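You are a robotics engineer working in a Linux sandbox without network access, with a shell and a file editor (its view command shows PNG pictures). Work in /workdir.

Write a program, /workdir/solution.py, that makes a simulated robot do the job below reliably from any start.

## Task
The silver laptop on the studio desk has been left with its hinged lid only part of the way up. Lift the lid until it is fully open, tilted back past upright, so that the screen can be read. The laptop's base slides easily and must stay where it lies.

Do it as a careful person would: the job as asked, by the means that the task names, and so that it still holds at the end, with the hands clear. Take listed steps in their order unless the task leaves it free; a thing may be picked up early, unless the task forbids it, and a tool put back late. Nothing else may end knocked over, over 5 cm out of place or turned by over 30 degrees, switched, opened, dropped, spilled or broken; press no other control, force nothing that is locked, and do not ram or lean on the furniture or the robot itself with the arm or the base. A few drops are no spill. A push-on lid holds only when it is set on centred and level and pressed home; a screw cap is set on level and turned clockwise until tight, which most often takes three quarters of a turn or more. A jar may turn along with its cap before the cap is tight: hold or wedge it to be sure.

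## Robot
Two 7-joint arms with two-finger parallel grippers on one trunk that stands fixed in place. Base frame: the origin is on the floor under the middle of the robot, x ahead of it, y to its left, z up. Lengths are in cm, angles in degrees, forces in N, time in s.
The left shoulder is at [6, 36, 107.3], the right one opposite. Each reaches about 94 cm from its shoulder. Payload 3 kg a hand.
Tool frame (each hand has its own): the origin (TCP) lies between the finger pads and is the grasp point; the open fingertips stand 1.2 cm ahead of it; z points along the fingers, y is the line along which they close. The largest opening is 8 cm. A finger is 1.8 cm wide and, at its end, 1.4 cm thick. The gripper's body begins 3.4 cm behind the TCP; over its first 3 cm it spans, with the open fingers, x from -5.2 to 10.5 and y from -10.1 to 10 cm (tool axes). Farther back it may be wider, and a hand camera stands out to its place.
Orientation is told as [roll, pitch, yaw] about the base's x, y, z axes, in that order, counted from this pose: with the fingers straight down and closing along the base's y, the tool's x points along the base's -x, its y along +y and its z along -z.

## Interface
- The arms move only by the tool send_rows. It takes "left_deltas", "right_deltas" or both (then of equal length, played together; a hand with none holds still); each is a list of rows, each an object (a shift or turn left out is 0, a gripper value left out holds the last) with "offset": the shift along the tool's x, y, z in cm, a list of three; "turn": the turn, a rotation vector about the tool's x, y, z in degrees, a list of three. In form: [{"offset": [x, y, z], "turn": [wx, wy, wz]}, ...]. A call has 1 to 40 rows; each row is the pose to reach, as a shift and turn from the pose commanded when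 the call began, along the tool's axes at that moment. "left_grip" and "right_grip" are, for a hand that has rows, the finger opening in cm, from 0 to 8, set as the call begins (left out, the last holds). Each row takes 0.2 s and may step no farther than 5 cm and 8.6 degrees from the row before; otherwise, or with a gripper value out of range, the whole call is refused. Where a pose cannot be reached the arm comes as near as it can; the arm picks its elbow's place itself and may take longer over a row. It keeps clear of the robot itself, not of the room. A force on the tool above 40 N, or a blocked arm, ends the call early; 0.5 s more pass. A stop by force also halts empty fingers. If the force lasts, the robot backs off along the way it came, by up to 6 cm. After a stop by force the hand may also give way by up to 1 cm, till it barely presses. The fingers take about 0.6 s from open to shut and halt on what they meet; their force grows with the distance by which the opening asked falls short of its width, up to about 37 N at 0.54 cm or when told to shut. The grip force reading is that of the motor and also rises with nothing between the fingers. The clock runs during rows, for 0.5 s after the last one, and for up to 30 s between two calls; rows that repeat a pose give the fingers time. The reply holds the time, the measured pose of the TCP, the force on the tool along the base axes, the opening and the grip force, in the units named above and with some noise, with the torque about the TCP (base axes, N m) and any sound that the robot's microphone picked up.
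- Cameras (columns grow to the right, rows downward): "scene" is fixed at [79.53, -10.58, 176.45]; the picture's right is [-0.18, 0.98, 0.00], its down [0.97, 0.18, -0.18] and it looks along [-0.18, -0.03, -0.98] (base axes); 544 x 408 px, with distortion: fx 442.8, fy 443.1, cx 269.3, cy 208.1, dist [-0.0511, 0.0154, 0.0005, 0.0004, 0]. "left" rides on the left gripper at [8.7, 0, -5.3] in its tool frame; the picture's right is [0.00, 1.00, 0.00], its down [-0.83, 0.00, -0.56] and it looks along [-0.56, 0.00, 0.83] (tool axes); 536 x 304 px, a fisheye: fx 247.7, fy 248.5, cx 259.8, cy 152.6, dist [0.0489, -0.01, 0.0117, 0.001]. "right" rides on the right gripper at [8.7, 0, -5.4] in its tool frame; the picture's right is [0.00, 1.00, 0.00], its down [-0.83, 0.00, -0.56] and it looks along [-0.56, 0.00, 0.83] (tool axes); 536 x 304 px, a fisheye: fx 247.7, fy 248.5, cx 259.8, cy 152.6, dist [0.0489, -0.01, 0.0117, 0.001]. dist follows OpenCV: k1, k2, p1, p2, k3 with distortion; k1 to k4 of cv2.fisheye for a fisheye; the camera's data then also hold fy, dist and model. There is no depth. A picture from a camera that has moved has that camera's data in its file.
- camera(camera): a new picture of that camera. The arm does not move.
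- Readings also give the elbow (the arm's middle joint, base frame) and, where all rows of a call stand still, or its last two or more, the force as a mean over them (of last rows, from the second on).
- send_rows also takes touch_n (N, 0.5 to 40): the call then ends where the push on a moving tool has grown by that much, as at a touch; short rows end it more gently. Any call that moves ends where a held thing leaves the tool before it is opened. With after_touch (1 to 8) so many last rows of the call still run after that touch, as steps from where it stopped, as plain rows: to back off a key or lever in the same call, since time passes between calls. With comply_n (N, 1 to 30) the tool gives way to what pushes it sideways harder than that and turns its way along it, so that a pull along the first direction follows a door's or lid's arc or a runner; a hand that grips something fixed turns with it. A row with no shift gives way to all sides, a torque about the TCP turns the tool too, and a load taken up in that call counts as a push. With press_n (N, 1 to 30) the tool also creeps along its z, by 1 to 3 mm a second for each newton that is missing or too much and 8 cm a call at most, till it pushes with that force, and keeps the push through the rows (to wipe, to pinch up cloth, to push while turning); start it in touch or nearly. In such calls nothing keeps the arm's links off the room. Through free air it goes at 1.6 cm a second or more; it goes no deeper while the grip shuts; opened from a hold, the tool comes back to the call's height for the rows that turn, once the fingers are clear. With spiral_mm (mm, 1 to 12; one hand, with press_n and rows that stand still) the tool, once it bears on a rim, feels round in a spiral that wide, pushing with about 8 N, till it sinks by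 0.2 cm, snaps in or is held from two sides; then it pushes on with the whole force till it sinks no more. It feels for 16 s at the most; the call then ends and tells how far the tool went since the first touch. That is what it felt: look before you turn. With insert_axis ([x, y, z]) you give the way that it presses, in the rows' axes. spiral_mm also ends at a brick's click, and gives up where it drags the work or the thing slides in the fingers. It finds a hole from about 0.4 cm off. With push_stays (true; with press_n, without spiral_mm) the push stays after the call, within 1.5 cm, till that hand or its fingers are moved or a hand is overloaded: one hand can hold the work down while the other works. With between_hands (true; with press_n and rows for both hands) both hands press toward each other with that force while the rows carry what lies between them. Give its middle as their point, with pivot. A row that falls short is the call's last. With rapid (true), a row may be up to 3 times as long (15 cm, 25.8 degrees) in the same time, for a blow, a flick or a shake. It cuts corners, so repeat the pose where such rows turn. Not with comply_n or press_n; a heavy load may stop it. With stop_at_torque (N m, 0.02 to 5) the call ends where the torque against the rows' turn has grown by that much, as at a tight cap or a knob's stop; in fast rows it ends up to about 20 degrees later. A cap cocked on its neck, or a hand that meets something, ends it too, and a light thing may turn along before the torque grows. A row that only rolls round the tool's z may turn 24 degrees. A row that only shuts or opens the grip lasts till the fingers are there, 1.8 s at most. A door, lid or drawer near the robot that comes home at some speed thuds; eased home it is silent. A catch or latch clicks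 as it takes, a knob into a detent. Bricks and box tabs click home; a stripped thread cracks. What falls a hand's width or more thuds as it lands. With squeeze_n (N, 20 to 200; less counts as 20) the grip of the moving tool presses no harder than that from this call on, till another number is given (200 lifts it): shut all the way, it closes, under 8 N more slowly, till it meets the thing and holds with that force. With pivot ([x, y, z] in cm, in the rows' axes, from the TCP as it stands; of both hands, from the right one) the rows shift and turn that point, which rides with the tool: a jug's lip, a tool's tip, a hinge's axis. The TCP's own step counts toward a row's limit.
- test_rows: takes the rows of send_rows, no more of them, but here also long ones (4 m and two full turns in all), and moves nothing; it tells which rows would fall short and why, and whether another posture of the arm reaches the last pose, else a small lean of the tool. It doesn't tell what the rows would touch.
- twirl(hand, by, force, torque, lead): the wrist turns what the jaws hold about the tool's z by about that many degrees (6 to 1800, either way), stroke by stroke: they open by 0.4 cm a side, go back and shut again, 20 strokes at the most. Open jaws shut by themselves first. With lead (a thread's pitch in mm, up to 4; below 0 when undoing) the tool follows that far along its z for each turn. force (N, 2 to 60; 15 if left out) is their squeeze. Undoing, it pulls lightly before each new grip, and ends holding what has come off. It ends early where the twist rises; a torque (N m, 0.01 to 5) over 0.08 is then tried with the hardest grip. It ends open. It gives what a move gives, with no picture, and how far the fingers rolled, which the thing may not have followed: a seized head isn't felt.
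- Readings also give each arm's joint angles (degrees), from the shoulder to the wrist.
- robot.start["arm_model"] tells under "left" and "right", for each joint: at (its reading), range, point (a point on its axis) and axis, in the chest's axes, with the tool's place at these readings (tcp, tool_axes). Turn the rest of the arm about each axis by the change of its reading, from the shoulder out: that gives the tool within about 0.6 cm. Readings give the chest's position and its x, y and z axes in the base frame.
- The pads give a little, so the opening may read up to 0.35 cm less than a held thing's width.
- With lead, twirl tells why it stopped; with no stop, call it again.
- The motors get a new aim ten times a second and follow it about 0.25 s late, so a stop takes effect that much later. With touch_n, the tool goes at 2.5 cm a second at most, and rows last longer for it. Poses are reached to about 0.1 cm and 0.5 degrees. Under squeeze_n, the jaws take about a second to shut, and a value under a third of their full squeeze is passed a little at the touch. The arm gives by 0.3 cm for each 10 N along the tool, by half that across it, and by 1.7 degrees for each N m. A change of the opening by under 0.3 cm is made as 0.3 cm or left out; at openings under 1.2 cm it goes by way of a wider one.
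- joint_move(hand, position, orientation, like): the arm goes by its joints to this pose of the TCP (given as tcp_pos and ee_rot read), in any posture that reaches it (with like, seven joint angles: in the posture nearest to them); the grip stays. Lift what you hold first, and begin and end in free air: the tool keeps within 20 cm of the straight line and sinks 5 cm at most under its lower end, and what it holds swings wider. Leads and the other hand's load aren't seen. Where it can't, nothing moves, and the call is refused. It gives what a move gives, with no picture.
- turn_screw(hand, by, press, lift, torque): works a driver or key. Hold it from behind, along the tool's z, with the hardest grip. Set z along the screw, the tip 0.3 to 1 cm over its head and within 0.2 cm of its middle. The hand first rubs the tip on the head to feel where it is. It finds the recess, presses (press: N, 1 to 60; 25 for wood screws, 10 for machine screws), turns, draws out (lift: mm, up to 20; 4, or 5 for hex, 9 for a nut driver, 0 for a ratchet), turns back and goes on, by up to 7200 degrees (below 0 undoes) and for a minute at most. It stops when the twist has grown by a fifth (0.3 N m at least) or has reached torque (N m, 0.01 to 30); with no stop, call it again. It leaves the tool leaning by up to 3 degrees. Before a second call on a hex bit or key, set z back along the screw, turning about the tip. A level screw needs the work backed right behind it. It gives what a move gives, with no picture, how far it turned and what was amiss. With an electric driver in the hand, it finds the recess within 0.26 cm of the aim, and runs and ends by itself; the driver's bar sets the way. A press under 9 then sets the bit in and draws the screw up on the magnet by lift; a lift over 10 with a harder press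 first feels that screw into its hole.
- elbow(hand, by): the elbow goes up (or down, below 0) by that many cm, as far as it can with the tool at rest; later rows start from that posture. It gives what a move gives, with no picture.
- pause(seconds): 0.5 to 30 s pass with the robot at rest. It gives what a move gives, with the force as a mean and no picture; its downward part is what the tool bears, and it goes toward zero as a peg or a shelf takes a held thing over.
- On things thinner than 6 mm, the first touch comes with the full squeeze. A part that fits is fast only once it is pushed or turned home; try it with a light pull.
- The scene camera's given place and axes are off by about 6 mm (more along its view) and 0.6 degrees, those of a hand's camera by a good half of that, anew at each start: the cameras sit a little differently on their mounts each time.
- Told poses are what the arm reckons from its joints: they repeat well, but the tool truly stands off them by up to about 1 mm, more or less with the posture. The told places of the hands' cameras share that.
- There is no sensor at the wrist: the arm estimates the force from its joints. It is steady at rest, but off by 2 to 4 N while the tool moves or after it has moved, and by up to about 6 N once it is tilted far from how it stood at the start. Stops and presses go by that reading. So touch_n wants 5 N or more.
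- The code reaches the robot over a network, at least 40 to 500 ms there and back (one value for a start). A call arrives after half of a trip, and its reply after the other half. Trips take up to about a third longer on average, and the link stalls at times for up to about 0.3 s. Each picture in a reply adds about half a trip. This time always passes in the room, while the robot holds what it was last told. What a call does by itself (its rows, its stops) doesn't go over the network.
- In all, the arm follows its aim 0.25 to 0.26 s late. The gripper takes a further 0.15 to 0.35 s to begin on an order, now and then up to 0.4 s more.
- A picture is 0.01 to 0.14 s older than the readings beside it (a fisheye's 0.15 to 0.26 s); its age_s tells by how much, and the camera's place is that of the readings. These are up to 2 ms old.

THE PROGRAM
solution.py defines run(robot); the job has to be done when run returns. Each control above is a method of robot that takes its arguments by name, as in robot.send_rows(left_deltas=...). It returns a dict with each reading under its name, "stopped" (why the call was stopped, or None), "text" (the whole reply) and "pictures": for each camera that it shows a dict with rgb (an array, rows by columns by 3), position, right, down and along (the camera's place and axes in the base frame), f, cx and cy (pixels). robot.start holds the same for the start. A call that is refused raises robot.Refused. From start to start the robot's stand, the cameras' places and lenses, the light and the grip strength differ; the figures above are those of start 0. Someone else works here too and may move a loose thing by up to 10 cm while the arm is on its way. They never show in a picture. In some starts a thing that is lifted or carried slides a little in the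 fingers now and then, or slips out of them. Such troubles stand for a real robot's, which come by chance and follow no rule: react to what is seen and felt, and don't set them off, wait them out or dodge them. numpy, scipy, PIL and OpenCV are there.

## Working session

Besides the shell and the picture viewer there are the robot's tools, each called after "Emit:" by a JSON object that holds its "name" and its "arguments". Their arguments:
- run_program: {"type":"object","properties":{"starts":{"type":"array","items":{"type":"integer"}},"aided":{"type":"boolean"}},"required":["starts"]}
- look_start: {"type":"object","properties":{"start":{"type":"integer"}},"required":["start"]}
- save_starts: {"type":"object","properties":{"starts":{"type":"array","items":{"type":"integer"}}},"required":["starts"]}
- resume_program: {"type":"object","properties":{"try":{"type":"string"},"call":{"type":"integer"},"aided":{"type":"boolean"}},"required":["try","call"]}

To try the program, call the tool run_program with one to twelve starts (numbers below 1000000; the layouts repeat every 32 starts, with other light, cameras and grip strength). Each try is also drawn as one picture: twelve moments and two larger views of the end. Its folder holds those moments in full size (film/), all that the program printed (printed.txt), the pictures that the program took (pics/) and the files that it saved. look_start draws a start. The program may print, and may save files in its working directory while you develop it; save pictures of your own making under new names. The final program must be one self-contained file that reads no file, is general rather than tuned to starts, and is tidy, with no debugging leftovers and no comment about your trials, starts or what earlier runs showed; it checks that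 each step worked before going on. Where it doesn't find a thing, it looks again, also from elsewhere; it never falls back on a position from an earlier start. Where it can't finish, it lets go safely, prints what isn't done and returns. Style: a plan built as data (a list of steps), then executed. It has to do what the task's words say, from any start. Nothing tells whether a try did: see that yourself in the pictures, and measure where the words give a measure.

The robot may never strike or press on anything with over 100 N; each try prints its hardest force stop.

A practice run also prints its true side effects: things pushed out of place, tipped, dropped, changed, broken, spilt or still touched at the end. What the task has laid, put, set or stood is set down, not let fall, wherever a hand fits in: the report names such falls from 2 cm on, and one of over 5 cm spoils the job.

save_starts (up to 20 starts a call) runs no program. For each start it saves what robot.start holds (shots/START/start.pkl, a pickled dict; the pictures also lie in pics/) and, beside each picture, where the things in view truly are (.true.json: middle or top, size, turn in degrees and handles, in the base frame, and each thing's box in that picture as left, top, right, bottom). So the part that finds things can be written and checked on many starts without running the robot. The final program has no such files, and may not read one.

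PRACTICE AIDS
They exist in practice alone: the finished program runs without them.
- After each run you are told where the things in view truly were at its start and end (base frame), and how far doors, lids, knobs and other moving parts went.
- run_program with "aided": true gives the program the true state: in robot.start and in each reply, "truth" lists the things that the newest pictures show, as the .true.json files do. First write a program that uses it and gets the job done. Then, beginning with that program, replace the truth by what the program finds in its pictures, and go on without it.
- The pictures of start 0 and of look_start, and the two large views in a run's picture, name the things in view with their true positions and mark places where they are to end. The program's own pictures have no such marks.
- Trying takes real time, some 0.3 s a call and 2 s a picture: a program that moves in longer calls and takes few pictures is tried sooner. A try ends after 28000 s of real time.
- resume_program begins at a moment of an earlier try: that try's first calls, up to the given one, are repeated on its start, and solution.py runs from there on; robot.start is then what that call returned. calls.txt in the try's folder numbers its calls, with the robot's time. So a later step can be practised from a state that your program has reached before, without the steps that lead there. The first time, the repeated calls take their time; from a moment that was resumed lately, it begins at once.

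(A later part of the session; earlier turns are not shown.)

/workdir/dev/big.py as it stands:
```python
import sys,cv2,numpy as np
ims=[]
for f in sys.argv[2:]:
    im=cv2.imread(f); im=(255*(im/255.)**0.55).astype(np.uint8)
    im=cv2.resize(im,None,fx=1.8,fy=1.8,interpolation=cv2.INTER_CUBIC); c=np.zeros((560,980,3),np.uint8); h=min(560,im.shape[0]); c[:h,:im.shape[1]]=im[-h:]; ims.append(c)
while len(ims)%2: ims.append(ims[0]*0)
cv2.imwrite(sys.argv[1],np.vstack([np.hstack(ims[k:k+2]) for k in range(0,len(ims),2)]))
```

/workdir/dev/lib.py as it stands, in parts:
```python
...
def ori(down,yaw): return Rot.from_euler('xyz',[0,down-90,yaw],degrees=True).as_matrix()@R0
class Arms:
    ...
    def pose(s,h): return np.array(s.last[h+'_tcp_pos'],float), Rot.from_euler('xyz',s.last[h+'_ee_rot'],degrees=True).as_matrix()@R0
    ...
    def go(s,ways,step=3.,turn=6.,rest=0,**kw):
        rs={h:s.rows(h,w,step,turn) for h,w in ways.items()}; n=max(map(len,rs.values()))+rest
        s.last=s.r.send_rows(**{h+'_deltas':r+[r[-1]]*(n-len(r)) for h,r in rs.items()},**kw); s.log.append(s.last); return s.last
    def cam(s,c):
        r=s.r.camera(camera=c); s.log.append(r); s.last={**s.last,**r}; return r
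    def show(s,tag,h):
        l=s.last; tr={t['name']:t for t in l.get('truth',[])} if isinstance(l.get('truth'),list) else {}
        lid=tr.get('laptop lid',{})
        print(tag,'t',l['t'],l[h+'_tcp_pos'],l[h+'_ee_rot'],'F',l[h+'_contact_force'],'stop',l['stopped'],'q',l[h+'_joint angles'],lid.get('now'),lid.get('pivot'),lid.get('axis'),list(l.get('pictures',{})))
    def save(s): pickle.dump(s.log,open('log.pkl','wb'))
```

View /workdir/dev/b.png

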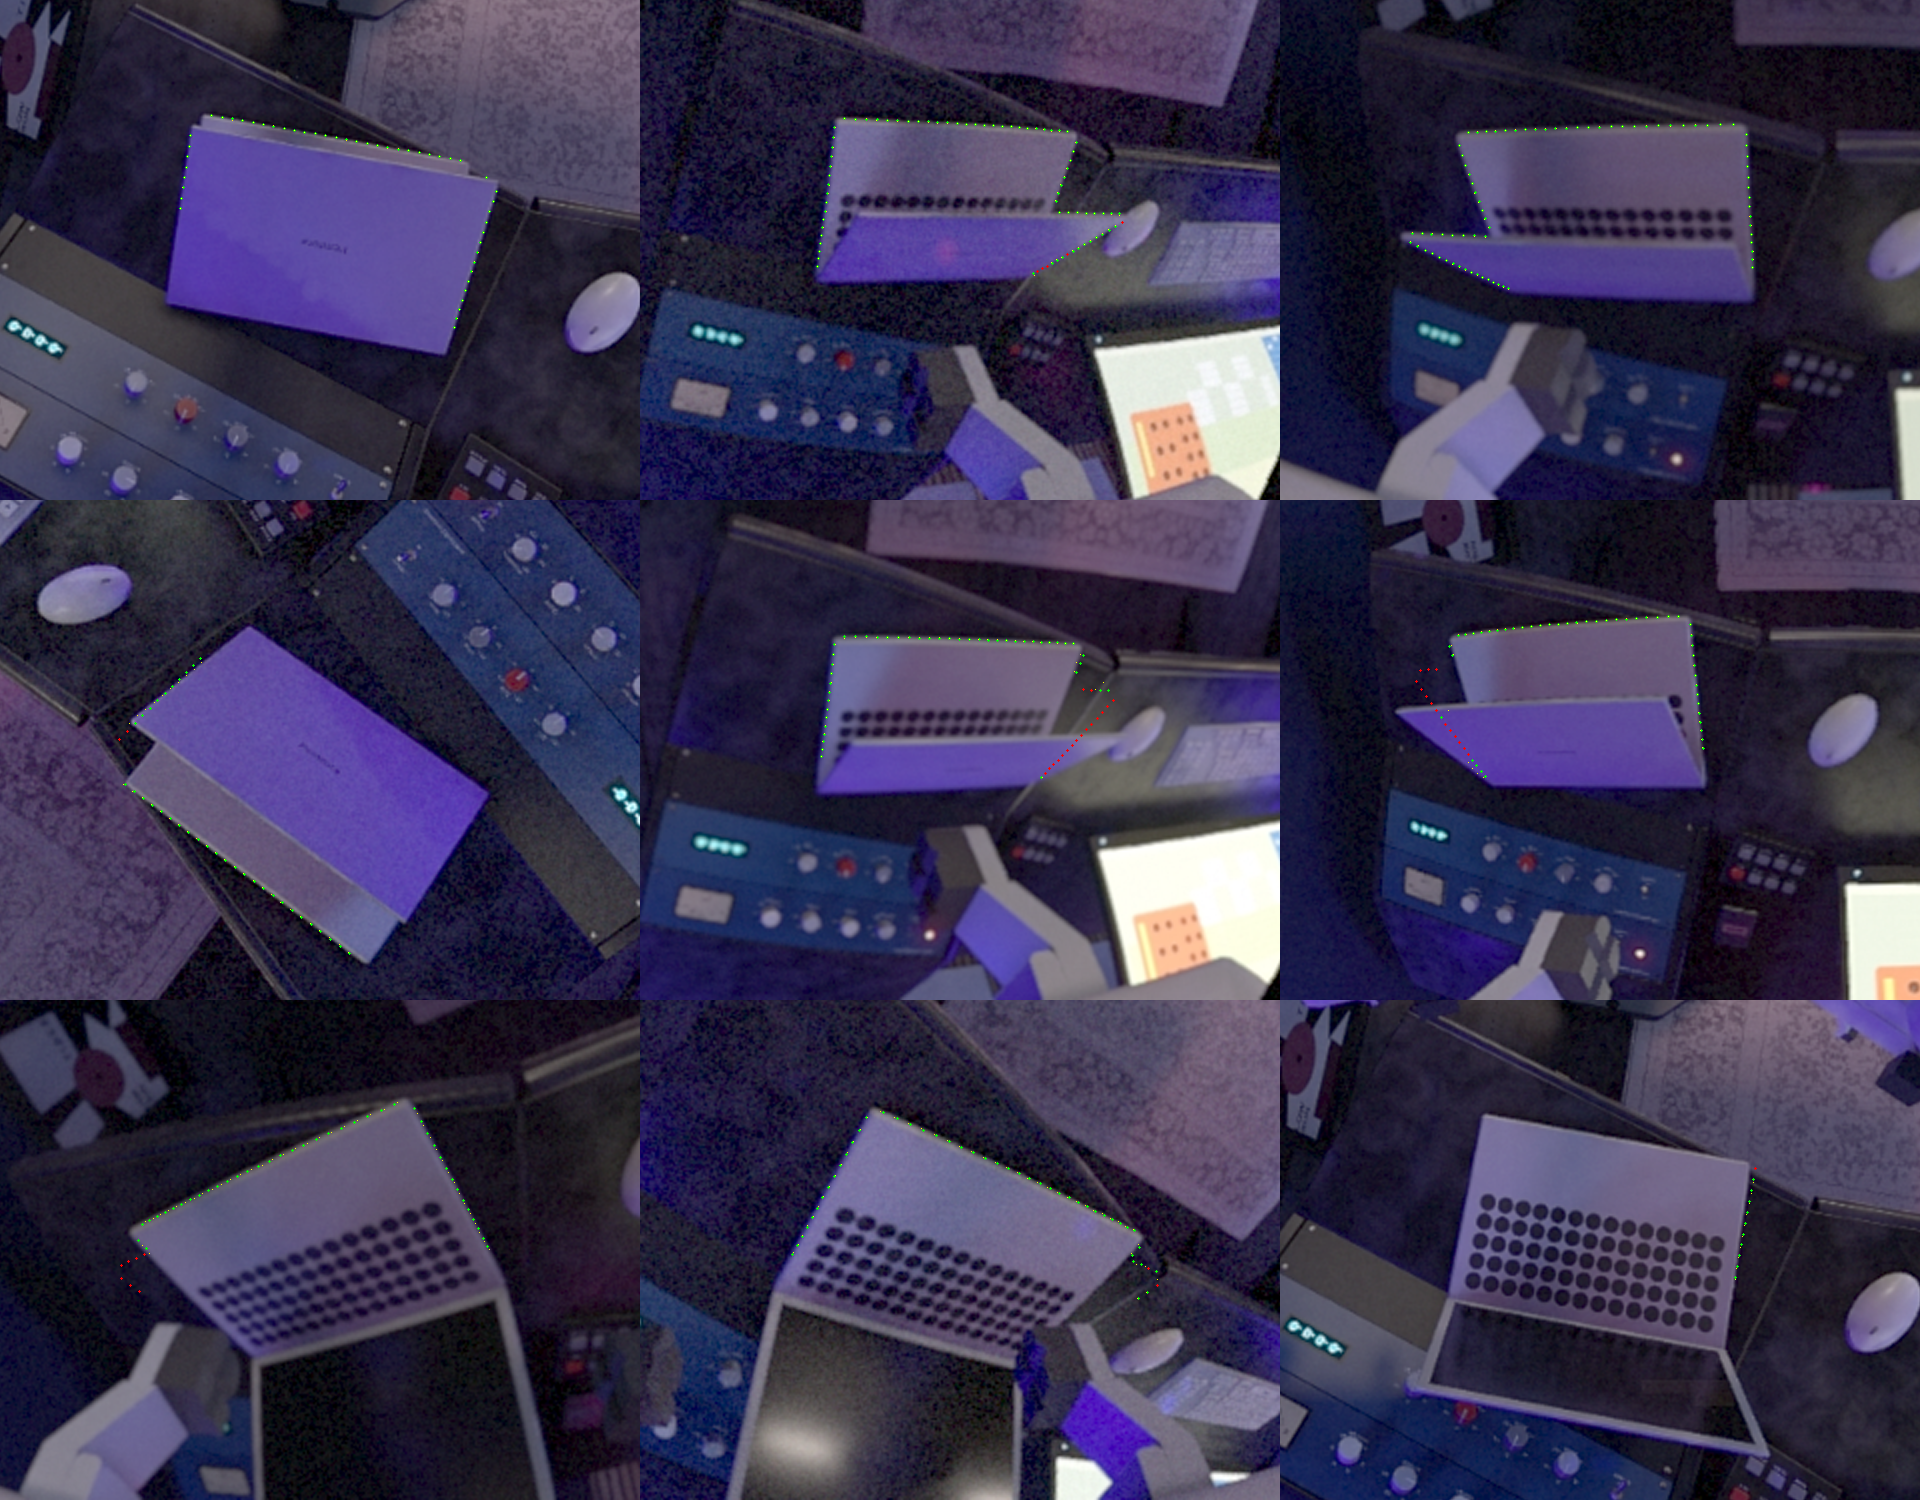

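```bash
cd /workdir; cat > dev/e2.py <<'E'
def run(robot):
    A=Arms(robot)
    lid=[t for t in robot.start['truth'] if t['name']=='laptop lid'][0]; px,cy,pz=lid['pivot']
    def both(tag):
        A.show(tag,'right'); l=A.last
        print('      L',l['left_tcp_pos'],l['left_ee_rot'],l['left_contact_force'],l.get('left_mean force'),'Rmean',l.get('right_mean force'),'elb',l['left_elbow'],l['right_elbow'],[ (t['centre'],t['yaw'],t['tilt']) for t in l['truth'] if t['name']=='laptop'])
    try:
        A.go({'left':[([60,22,104],ori(90,0))],'right':[([55,-10,114],ori(55,65))]},rest=2,left_grip=8,right_grip=8); A.cam('right'); both('side')
        A.go({'left':[([px-35,cy+22,103],ori(62,-22))],'right':[([px-35,cy-22,103],ori(62,22))]},rest=2); both('look')
        for c in('left','right','scene'): A.cam(c)
        def at(th,r=19.2,back=0,dn=0):
            t=np.radians(th); R=ori(np.interp(th,[34,100],[48,30])+dn,15)
            tip=np.array([px-r*np.cos(t)-back,cy-9,pz+r*np.sin(t)]); return tip-R@[-.9,0,1.2],R
        A.go({'right':[at(27,back=10,dn=10)]},right_grip=0,rest=2); both('pre'); A.cam('right'); A.cam('left'); A.cam('scene')
        A.go({'right':[at(27)]},step=.5,touch_n=8); both('in')
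        A.go({'right':[at(a) for a in np.arange(28.5,70,1.5)]},touch_n=10,rest=3); both('70'); A.cam('right'); A.cam('left'); A.cam('scene')
        H=ori(80,0); hp=np.array([px-17.5,cy+9,pz-.4+1.3])
        A.go({'left':[(hp+[-6,3,10],H),(hp+[0,0,2],H)]},left_grip=6,rest=3); both('over')
        A.go({'left':[(hp+[0,0,-1.2],H)]},step=.12,touch_n=6); both('touch'); print(A.last['text'])
        p,R=A.pose('left')
        A.go({'left':[(p,R)]},rest=8,press_n=18,push_stays=True); both('press'); print(A.last['text']); A.cam('left'); A.cam('scene')
        A.go({'right':[at(a) for a in np.arange(70.5,100,1)]},touch_n=6); both('100')
        A.go({'right':[at(a) for a in np.arange(100.,107.6,.25)]},touch_n=6); both('107')
        for a in (107.5,108,108.5,109,109.5,110,110.5,111,111.5,112):
            A.go({'right':[at(a)]},rest=4); both(str(a))
            if A.last['right_mean force'][0]<-13: break
        A.go({'right':[at(104)]},rest=4); both('back')
        A.go({'right':[at(a) for a in np.arange(104.25,114,.25)]},touch_n=6); both('feel'); print(A.last['text'])
        A.last=robot.pause(seconds=1); both('rest')
        A.go({'right':[at(105,back=12)]}); both('off')
        p,R=A.pose('left'); A.go({'left':[(p+[0,0,3],R)]},step=1); both('up')
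        A.go({'left':[([px-35,cy+22,103],ori(62,-22))],'right':[([px-35,cy-22,103],ori(62,22))]},rest=2,left_grip=8,right_grip=8); both('end')
        for c in('left','right','scene'): A.cam(c)
    finally: A.save()
E
cat dev/lib.py dev/e2.py > solution.py
```

```text
(no output)
```

Emit:
{"name": "run_program", "arguments": {"starts": [1], "aided": true}}

```text
start 1: the program ran to its end; ended at 72 s after 37 calls; force stops 0; side effects: none; picture: runs/006_start1/film.png
truly, at the start (base frame, cm): laptop lid middle [78.9, 3.0, 83.3], turned to 34.0 degrees (shut 0.0, open 110.0)
truly, at the end (base frame, cm): laptop lid middle [91.1, 2.8, 87.2], turned to 110.0 degrees (shut 0.0, open 110.0); computer mouse middle [80.5, 35.5, 77.3], turned -125.0 degrees; laptop middle [77.0, 3.1, 76.5], turned -91.0 degrees
truly, parts that move: laptop lid turns from 0 (shut) to 110 (open) degrees: 34 at the start, 34 to 110 on the way, 110 at the end; equaliser air knob turns from 0 (shut) to 270 (open) degrees: 135 at the start, 135 to 135 on the way, 135 at the end; equaliser bite knob turns from 0 (shut) to 270 (open) degrees: 135 at the start, 135 to 135 on the way, 135 at the end; equaliser body knob turns from 0 (shut) to 270 (open) degrees: 135 at the start, 135 to 135 on the way, 135 at the end; equaliser bass knob turns from 0 (shut) to 270 (open) degrees: 135 at the start, 135 to 135 on the way, 135 at the end; compressor makeup knob turns from 0 (shut) to 270 (open) degrees: 0 at the start, 0 to 0 on the way, 0 at the end; compressor attack dial turns from 0 (shut) to 180 (open) degrees: 0 at the start, 0 to 0 on the way, 0 at the end; compressor ratio dial turns from 0 (shut) to 180 (open) degrees: 0 at the start, 0 to 0 on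 the way, 0 at the end
9, 78.38] [-0.4, -10.3, -0.2] [-5.8, 2.5, 17.2] None Rmean None elb [32.69, 27.29, 124.0] [37.81, -29.71, 110.8] [([77.3, 3.0, 76.6], -90.0, 0)]
t: 63.6
left_tcp_pos: [70.45, 11.79, 78.38]
left_ee_rot: [-0.4, -10.3, -0.2]
left_contact_force: [-5.8, 2.5, 17.2]
left_still pressing with: 18
left_ft_torque: [-0.05, 0.04, 0.02]
left_width: 5.98
left_grip_force: 0.1
left_joint angles: [17.0, 44.6, 3.8, 100.5, -13.1, 25.7, 30.6]
left_elbow: [32.69, 27.29, 124.0]
right_tcp_pos: [92.33, -6.5, 95.58]
right_ee_rot: [-0.1, -60.1, 15.1]
right_contact_force: [-2.1, -0.5, 2.0]
right_ft_torque: [0.4, 0.24, 0.21]
right_width: 0.0
right_grip_force: 20.8
right_joint angles: [7.1, 69.8, 16.7, 47.9, -66.6, 6.6, 51.9]
right_elbow: [37.81, -29.71, 110.8]
right joints allow a turn about the tool's z of: [150.0, -260.0]
chest position: [-0.07, 0.0, 107.32]
chest axes: [[1.0, 0.0, 0.0007], [0.0, 1.0, 0.0001], [-0.0007, -0.0001, 1.0]]
stopped in row 22 (right hand): the force on the tool changed by as much as was asked; the commanded pose now lies on the row's line, as far along as the tool got
rest t 65.2 [92.33, -6.5, 95.58] [-0.1, -60.0, 15.1] F [-2.0, -0.6, 1.8] stop None q [7.1, 69.8, 16.6, 47.9, -66.6, 6.6, 51.9] 110.0 [87.8, 2.9, 77.5] [0.01, 1.0, -0.01] []
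      L [70.45, 11.8, 78.38] [-0.4, -10.4, -0.2] [-5.8, 2.4, 16.9] [-6.08, 2.45, 16.95] Rmean [-2.01, -0.69, 1.76] elb [32.69, 27.29, 124.0] [37.81, -29.71, 110.8] [([77.3, 3.0, 76.6], -90.0, 0)]
off t 66.8 [79.28, -6.51, 95.85] [-0.2, -60.2, 15.1] F [1.3, -1.1, 0.8] stop None q [1.3, 42.5, 21.3, 85.8, -129.7, 11.9, 119.0] 110.0 [87.8, 2.9, 77.5] [0.01, 1.0, -0.01] []
      L [70.45, 11.79, 78.37] [-0.3, -10.3, -0.2] [-5.6, 2.1, 16.9] None Rmean None elb [32.69, 27.29, 124.0] [32.92, -32.41, 125.39] [([77.3, 3.0, 76.6], -90.0, 0)]
up t 68.0 [79.36, -6.47, 95.84] [0.0, -60.0, 15.0] F [2.2, 0.1, -0.9] stop None q [1.4, 42.6, 21.1, 85.6, -129.3, 11.5, 118.6] 110.0 [87.5, 2.9, 77.3] [0.02, 1.0, 0.0] []
      L [70.4, 11.85, 80.31] [-0.1, -10.2, -0.1] [0.4, 0.3, -2.0] None Rmean None elb [31.9, 27.49, 125.2] [33.0, -32.41, 125.4] [([77.0, 3.1, 76.5], -91.0, 0)]
end t 71.9 [52.67, -19.17, 103.03] [0.1, -28.0, 22.1] F [0.4, 0.6, -1.2] stop None q [-22.3, -19.2, 46.0, 149.6, 39.1, 19.5, -31.0] 110.0 [87.5, 2.9, 77.3] [0.02, 1.0, 0.0] []
      L [52.64, 24.95, 103.02] [0.1, -28.2, -22.2] [-1.7, -0.2, -1.0] [-1.84, 0.0, -0.85] Rmean [-0.01, -0.01, -1.78] elb [4.29, 35.1, 139.91] [3.6, -28.61, 139.02] [([77.0, 3.1, 76.5], -91.0, 0)]
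```

```bash
cd /workdir; grep -vE '^(left_|right_|chest|t:|right j|left j)' runs/006_start1/printed.txt | cut -c1-230 | sed -e 's/elb \[[^]]*\] \[[^]]*\]//' ; ls runs/006_start1/pics/*.png
```

```text
side t 3.6 [54.98, -10.01, 113.99] [-0.1, -35.0, 64.8] F [0.4, -3.3, -0.6] stop None q [23.3, -12.6, 0.7, 131.2, 36.4, 39.3, -64.8] 34.0 [87.7, 2.9, 77.5] [0.0, 1.0, 0.0] ['right']
      L [59.96, 22.02, 104.01] [0.0, 0.0, 0.0] [-0.2, 0.1, -0.8] [-0.3, 0.08, -0.8] Rmean [-0.08, -2.67, -0.63]  [([77.2, 3.0, 76.6], -90.0, 0)]
look t 6.3 [52.74, -19.08, 103.0] [0.0, -28.0, 22.3] F [2.3, -0.2, 0.6] stop None q [5.6, -14.6, 16.1, 151.4, 15.8, 15.1, -14.3] 34.0 [87.7, 2.9, 77.5] [0.0, 1.0, 0.0] []
      L [52.7, 24.87, 103.01] [0.1, -27.9, -21.9] [-1.4, -0.6, -0.7] [-1.3, -0.6, -0.75] Rmean [1.42, -0.18, 1.02]  [([77.2, 3.0, 76.6], -90.0, 0)]
pre t 9.5 [59.23, -6.48, 86.76] [0.0, -31.9, 15.2] F [1.3, 0.7, 0.7] stop None q [20.2, 25.3, 1.9, 122.5, -84.1, 4.3, 89.4] 34.0 [87.7, 2.9, 77.5] [0.0, 1.0, 0.0] []
      L [52.73, 24.88, 102.99] [0.1, -27.9, -21.9] [-1.7, -0.3, -1.0] [-1.88, -0.24, -0.85] Rmean [1.34, 0.11, 0.17]  [([77.2, 3.0, 76.6], -90.0, 0)]
in t 14.5 [69.11, -6.49, 86.49] [-0.1, -41.9, 14.7] F [1.5, -0.4, 1.0] stop None q [15.4, 37.2, 4.3, 102.4, -106.6, 5.0, 107.9] 34.0 [87.7, 2.9, 77.5] [0.0, 1.0, 0.0] []
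      L [52.73, 24.85, 103.0] [0.1, -27.9, -21.9] [-1.7, -0.4, -0.7] None Rmean None  [([77.2, 3.0, 76.6], -90.0, 0)]
70 t 21.3 [79.41, -6.54, 95.45] [0.4, -51.6, 14.7] F [-2.4, 1.6, -4.5] stop None q [13.7, 41.3, 2.6, 87.1, -90.3, 1.3, 89.5] 70.6 [87.7, 3.0, 77.5] [0.0, 1.0, -0.01] []
      L [52.73, 24.86, 102.99] [0.1, -27.9, -21.9] [-1.6, -0.3, -0.9] [-1.51, -0.26, -0.91] Rmean [-2.66, 1.58, -4.21]  [([77.2, 3.0, 76.6], -90.0, 0)]
over t 25.4 [79.37, -6.54, 95.55] [0.3, -51.7, 14.7] F [-2.3, 0.1, -0.7] stop None q [13.7, 41.2, 2.5, 87.2, -90.5, 1.4, 89.8] 70.7 [87.7, 3.0, 77.5] [0.0, 1.0, -0.01] []
      L [70.19, 11.85, 80.45] [0.0, -9.8, 0.0] [0.0, -0.8, -0.2] [0.24, -0.85, -0.33] Rmean [-2.52, 0.03, -0.96]  [([77.2, 3.0, 76.6], -90.0, 0)]
touch t 30.4 [79.37, -6.53, 95.55] [0.3, -51.7, 14.8] F [-1.8, -0.1, -0.2] stop stopped in row 22 (left hand): the force on the tool changed by as much as was asked; the commanded pose now lies on the row's line, as far along as t
      L [70.23, 11.85, 78.38] [-0.3, -9.9, -0.1] [0.4, -0.1, -0.7] None Rmean None  [([77.2, 3.0, 76.6], -90.0, 0)]
stopped in row 22 (left hand): the force on the tool changed by as much as was asked; the commanded pose now lies on the row's line, as far along as the tool got
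press t 32.8 [79.33, -6.55, 95.58] [0.3, -51.7, 14.7] F [-2.8, -0.8, -0.7] stop None q [13.7, 41.2, 2.5, 87.2, -90.5, 1.4, 89.7] 70.8 [87.7, 2.9, 77.5] [0.0, 1.0, 0.0] []
      L [70.31, 11.81, 78.35] [-0.2, -10.1, -0.2] [-9.2, 3.0, 17.7] [-8.1, 2.6, 15.44] Rmean [-2.59, -0.57, -0.82]  [([77.2, 3.0, 76.6], -90.0, 0)]
100 t 39.7 [89.4, -6.46, 96.31] [-0.3, -59.6, 15.1] F [-3.8, -1.4, -0.5] stop None q [9.7, 60.1, 7.9, 60.0, -76.6, 2.5, 70.0] 101.2 [87.7, 2.9, 77.5] [0.0, 1.0, -0.01] []
      L [70.35, 11.81, 78.36] [-0.3, -10.2, -0.2] [-8.4, 2.9, 18.1] None Rmean None  [([77.2, 3.0, 76.6], -90.0, 0)]
107 t 46.5 [92.02, -6.51, 95.62] [0.1, -60.1, 15.2] F [-3.3, 0.3, 0.4] stop None q [6.7, 68.8, 16.5, 49.4, -68.2, 5.9, 53.6] 109.3 [87.7, 2.9, 77.5] [0.01, 1.0, -0.01] []
      L [70.37, 11.86, 78.35] [-0.3, -10.2, -0.3] [-7.6, 2.9, 17.2] None Rmean None  [([77.2, 3.0, 76.6], -90.0, 0)]
107.5 t 48.2 [92.02, -6.43, 95.62] [0.1, -60.1, 14.7] F [-1.1, -0.4, 0.9] stop None q [7.2, 68.7, 15.7, 49.3, -68.6, 6.1, 55.0] 109.3 [87.7, 2.9, 77.5] [0.01, 1.0, -0.01] []
      L [70.37, 11.86, 78.35] [-0.3, -10.2, -0.3] [-7.3, 2.8, 17.2] [-7.33, 2.92, 17.27] Rmean [-1.52, -0.72, 0.72]  [([77.2, 3.0, 76.6], -90.0, 0)]
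108 t 49.8 [92.17, -6.44, 95.58] [0.2, -60.1, 14.7] F [-0.8, 2.2, 0.2] stop None q [7.1, 69.3, 16.4, 48.6, -68.0, 6.4, 53.8] 109.7 [87.7, 2.9, 77.5] [0.01, 1.0, -0.01] []
      L [70.38, 11.86, 78.35] [-0.3, -10.2, -0.3] [-7.1, 2.9, 17.2] [-7.13, 2.77, 17.21] Rmean [-0.84, 1.84, 0.21]  [([77.2, 3.0, 76.6], -90.0, 0)]
108.5 t 51.4 [92.34, -6.47, 95.5] [0.2, -60.2, 15.2] F [-5.4, 1.2, 1.2] stop None q [6.6, 70.2, 17.6, 47.7, -67.1, 6.4, 51.4] 110.0 [87.7, 2.9, 77.5] [0.01, 1.0, -0.01] []
      L [70.38, 11.86, 78.35] [-0.3, -10.3, -0.3] [-6.8, 2.8, 17.0] [-6.75, 2.78, 16.96] Rmean [-5.0, 1.86, 1.2]  [([77.2, 3.0, 76.6], -90.0, 0)]
109 t 53.0 [92.42, -6.47, 95.51] [-0.2, -59.8, 15.1] F [-9.3, 1.2, -0.5] stop None q [6.8, 70.3, 17.8, 47.4, -66.8, 7.3, 51.1] 110.0 [87.7, 2.9, 77.5] [0.01, 1.0, -0.01] []
      L [70.38, 11.86, 78.35] [-0.3, -10.3, -0.3] [-6.3, 2.5, 16.7] [-6.32, 2.57, 16.76] Rmean [-9.08, 1.34, -0.51]  [([77.2, 3.0, 76.6], -90.0, 0)]
109.5 t 54.6 [92.6, -6.46, 95.78] [-0.4, -60.1, 15.3] F [-12.5, -0.1, 5.8] stop None q [6.8, 70.8, 18.2, 46.4, -66.3, 7.6, 50.1] 110.0 [87.7, 2.9, 77.5] [0.01, 1.0, -0.01] []
      L [70.39, 11.86, 78.36] [-0.3, -10.4, -0.3] [-5.3, 2.4, 16.2] [-5.36, 2.44, 16.22] Rmean [-12.39, -0.07, 5.45]  [([77.2, 3.0, 76.6], -90.0, 0)]
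110 t 56.2 [92.71, -6.41, 95.56] [0.5, -60.4, 14.6] F [-18.3, 0.4, 7.3] stop None q [6.8, 71.8, 18.6, 45.2, -65.8, 7.3, 49.4] 110.0 [87.8, 2.9, 77.5] [0.0, 1.0, -0.01] []
      L [70.44, 11.8, 78.5] [-0.4, -10.4, -0.2] [-5.2, 2.1, 17.6] [-5.31, 2.12, 17.69] Rmean [-18.52, 0.17, 7.32]  [([77.3, 3.0, 76.7], -90.0, 1)]
back t 58.5 [91.32, -6.62, 95.32] [-0.4, -59.5, 15.3] F [2.0, -0.2, 0.3] stop None q [7.6, 66.3, 13.4, 52.8, -70.0, 5.0, 58.2] 110.0 [87.8, 2.9, 77.5] [0.0, 1.0, 0.0] []
      L [70.43, 11.78, 78.36] [-0.2, -10.3, -0.2] [-6.1, 2.0, 16.6] [-6.48, 2.21, 16.98] Rmean [1.72, -0.07, -0.24]  [([77.3, 3.0, 76.6], -90.0, 0)]
feel t 63.6 [92.33, -6.5, 95.58] [-0.1, -60.1, 15.1] F [-2.1, -0.5, 2.0] stop stopped in row 22 (right hand): the force on the tool changed by as much as was asked; the commanded pose now lies on the row's line, as far along as th
      L [70.45, 11.79, 78.38] [-0.4, -10.3, -0.2] [-5.8, 2.5, 17.2] None Rmean None  [([77.3, 3.0, 76.6], -90.0, 0)]
stopped in row 22 (right hand): the force on the tool changed by as much as was asked; the commanded pose now lies on the row's line, as far along as the tool got
rest t 65.2 [92.33, -6.5, 95.58] [-0.1, -60.0, 15.1] F [-2.0, -0.6, 1.8] stop None q [7.1, 69.8, 16.6, 47.9, -66.6, 6.6, 51.9] 110.0 [87.8, 2.9, 77.5] [0.01, 1.0, -0.01] []
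      L [70.45, 11.8, 78.38] [-0.4, -10.4, -0.2] [-5.8, 2.4, 16.9] [-6.08, 2.45, 16.95] Rmean [-2.01, -0.69, 1.76]  [([77.3, 3.0, 76.6], -90.0, 0)]
off t 66.8 [79.28, -6.51, 95.85] [-0.2, -60.2, 15.1] F [1.3, -1.1, 0.8] stop None q [1.3, 42.5, 21.3, 85.8, -129.7, 11.9, 119.0] 110.0 [87.8, 2.9, 77.5] [0.01, 1.0, -0.01] []
      L [70.45, 11.79, 78.37] [-0.3, -10.3, -0.2] [-5.6, 2.1, 16.9] None Rmean None  [([77.3, 3.0, 76.6], -90.0, 0)]
up t 68.0 [79.36, -6.47, 95.84] [0.0, -60.0, 15.0] F [2.2, 0.1, -0.9] stop None q [1.4, 42.6, 21.1, 85.6, -129.3, 11.5, 118.6] 110.0 [87.5, 2.9, 77.3] [0.02, 1.0, 0.0] []
      L [70.4, 11.85, 80.31] [-0.1, -10.2, -0.1] [0.4, 0.3, -2.0] None Rmean None  [([77.0, 3.1, 76.5], -91.0, 0)]
end t 71.9 [52.67, -19.17, 103.03] [0.1, -28.0, 22.1] F [0.4, 0.6, -1.2] stop None q [-22.3, -19.2, 46.0, 149.6, 39.1, 19.5, -31.0] 110.0 [87.5, 2.9, 77.3] [0.02, 1.0, 0.0] []
      L [52.64, 24.95, 103.02] [0.1, -28.2, -22.2] [-1.7, -0.2, -1.0] [-1.84, 0.0, -0.85] Rmean [-0.01, -0.01, -1.78]  [([77.0, 3.1, 76.5], -91.0, 0)]
runs/006_start1/pics/000_left.png
runs/006_start1/pics/000_right.png
runs/006_start1/pics/000_scene.png
runs/006_start1/pics/002_right.png
runs/006_start1/pics/005_left.png
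runs/006_start1/pics/006_right.png
runs/006_start1/pics/007_scene.png
runs/006_start1/pics/009_right.png
runs/006_start1/pics/010_left.png
runs/006_start1/pics/011_scene.png
runs/006_start1/pics/015_right.png
runs/006_start1/pics/016_left.png
runs/006_start1/pics/017_scene.png
runs/006_start1/pics/022_left.png
runs/006_start1/pics/023_scene.png
runs/006_start1/pics/044_left.png
runs/006_start1/pics/045_right.png
runs/006_start1/pics/046_scene.png
```

View /workdir/runs/006_start1/film.png

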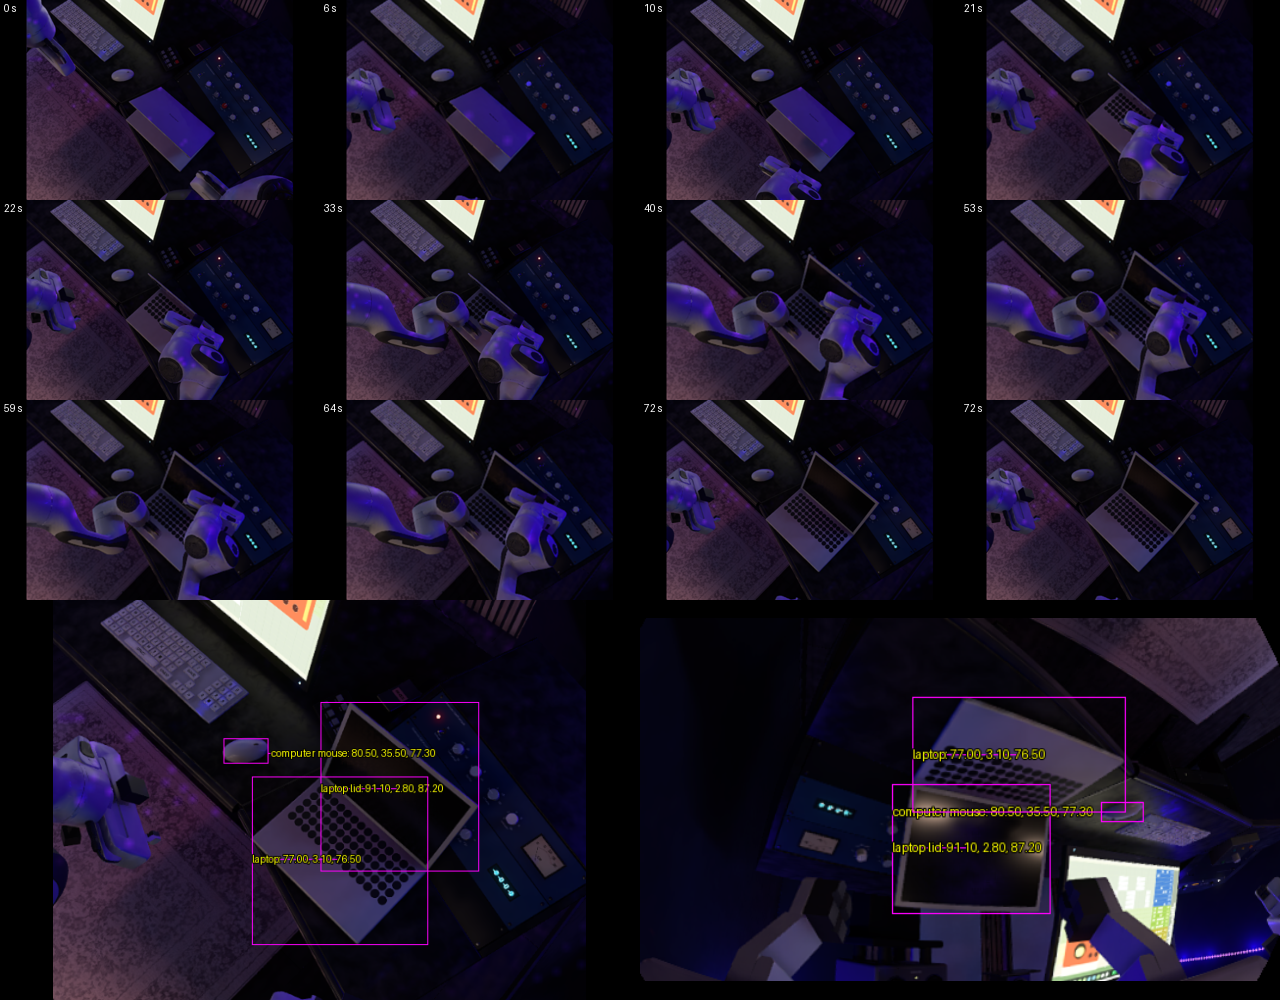

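```bash
cd /workdir; P=runs/006_start1/pics; python3 dev/big.py dev/b.png $P/002_right.png $P/005_left.png $P/009_right.png $P/010_left.png $P/015_right.png $P/016_left.png $P/022_left.png $P/023_scene.png; python3 -c "
import cv2; im=cv2.imread('dev/b.png'); cv2.imwrite('dev/b.png',cv2.resize(im,None,fx=.75,fy=.75,interpolation=cv2.INTER_AREA))"
```

```text
(no output)
```

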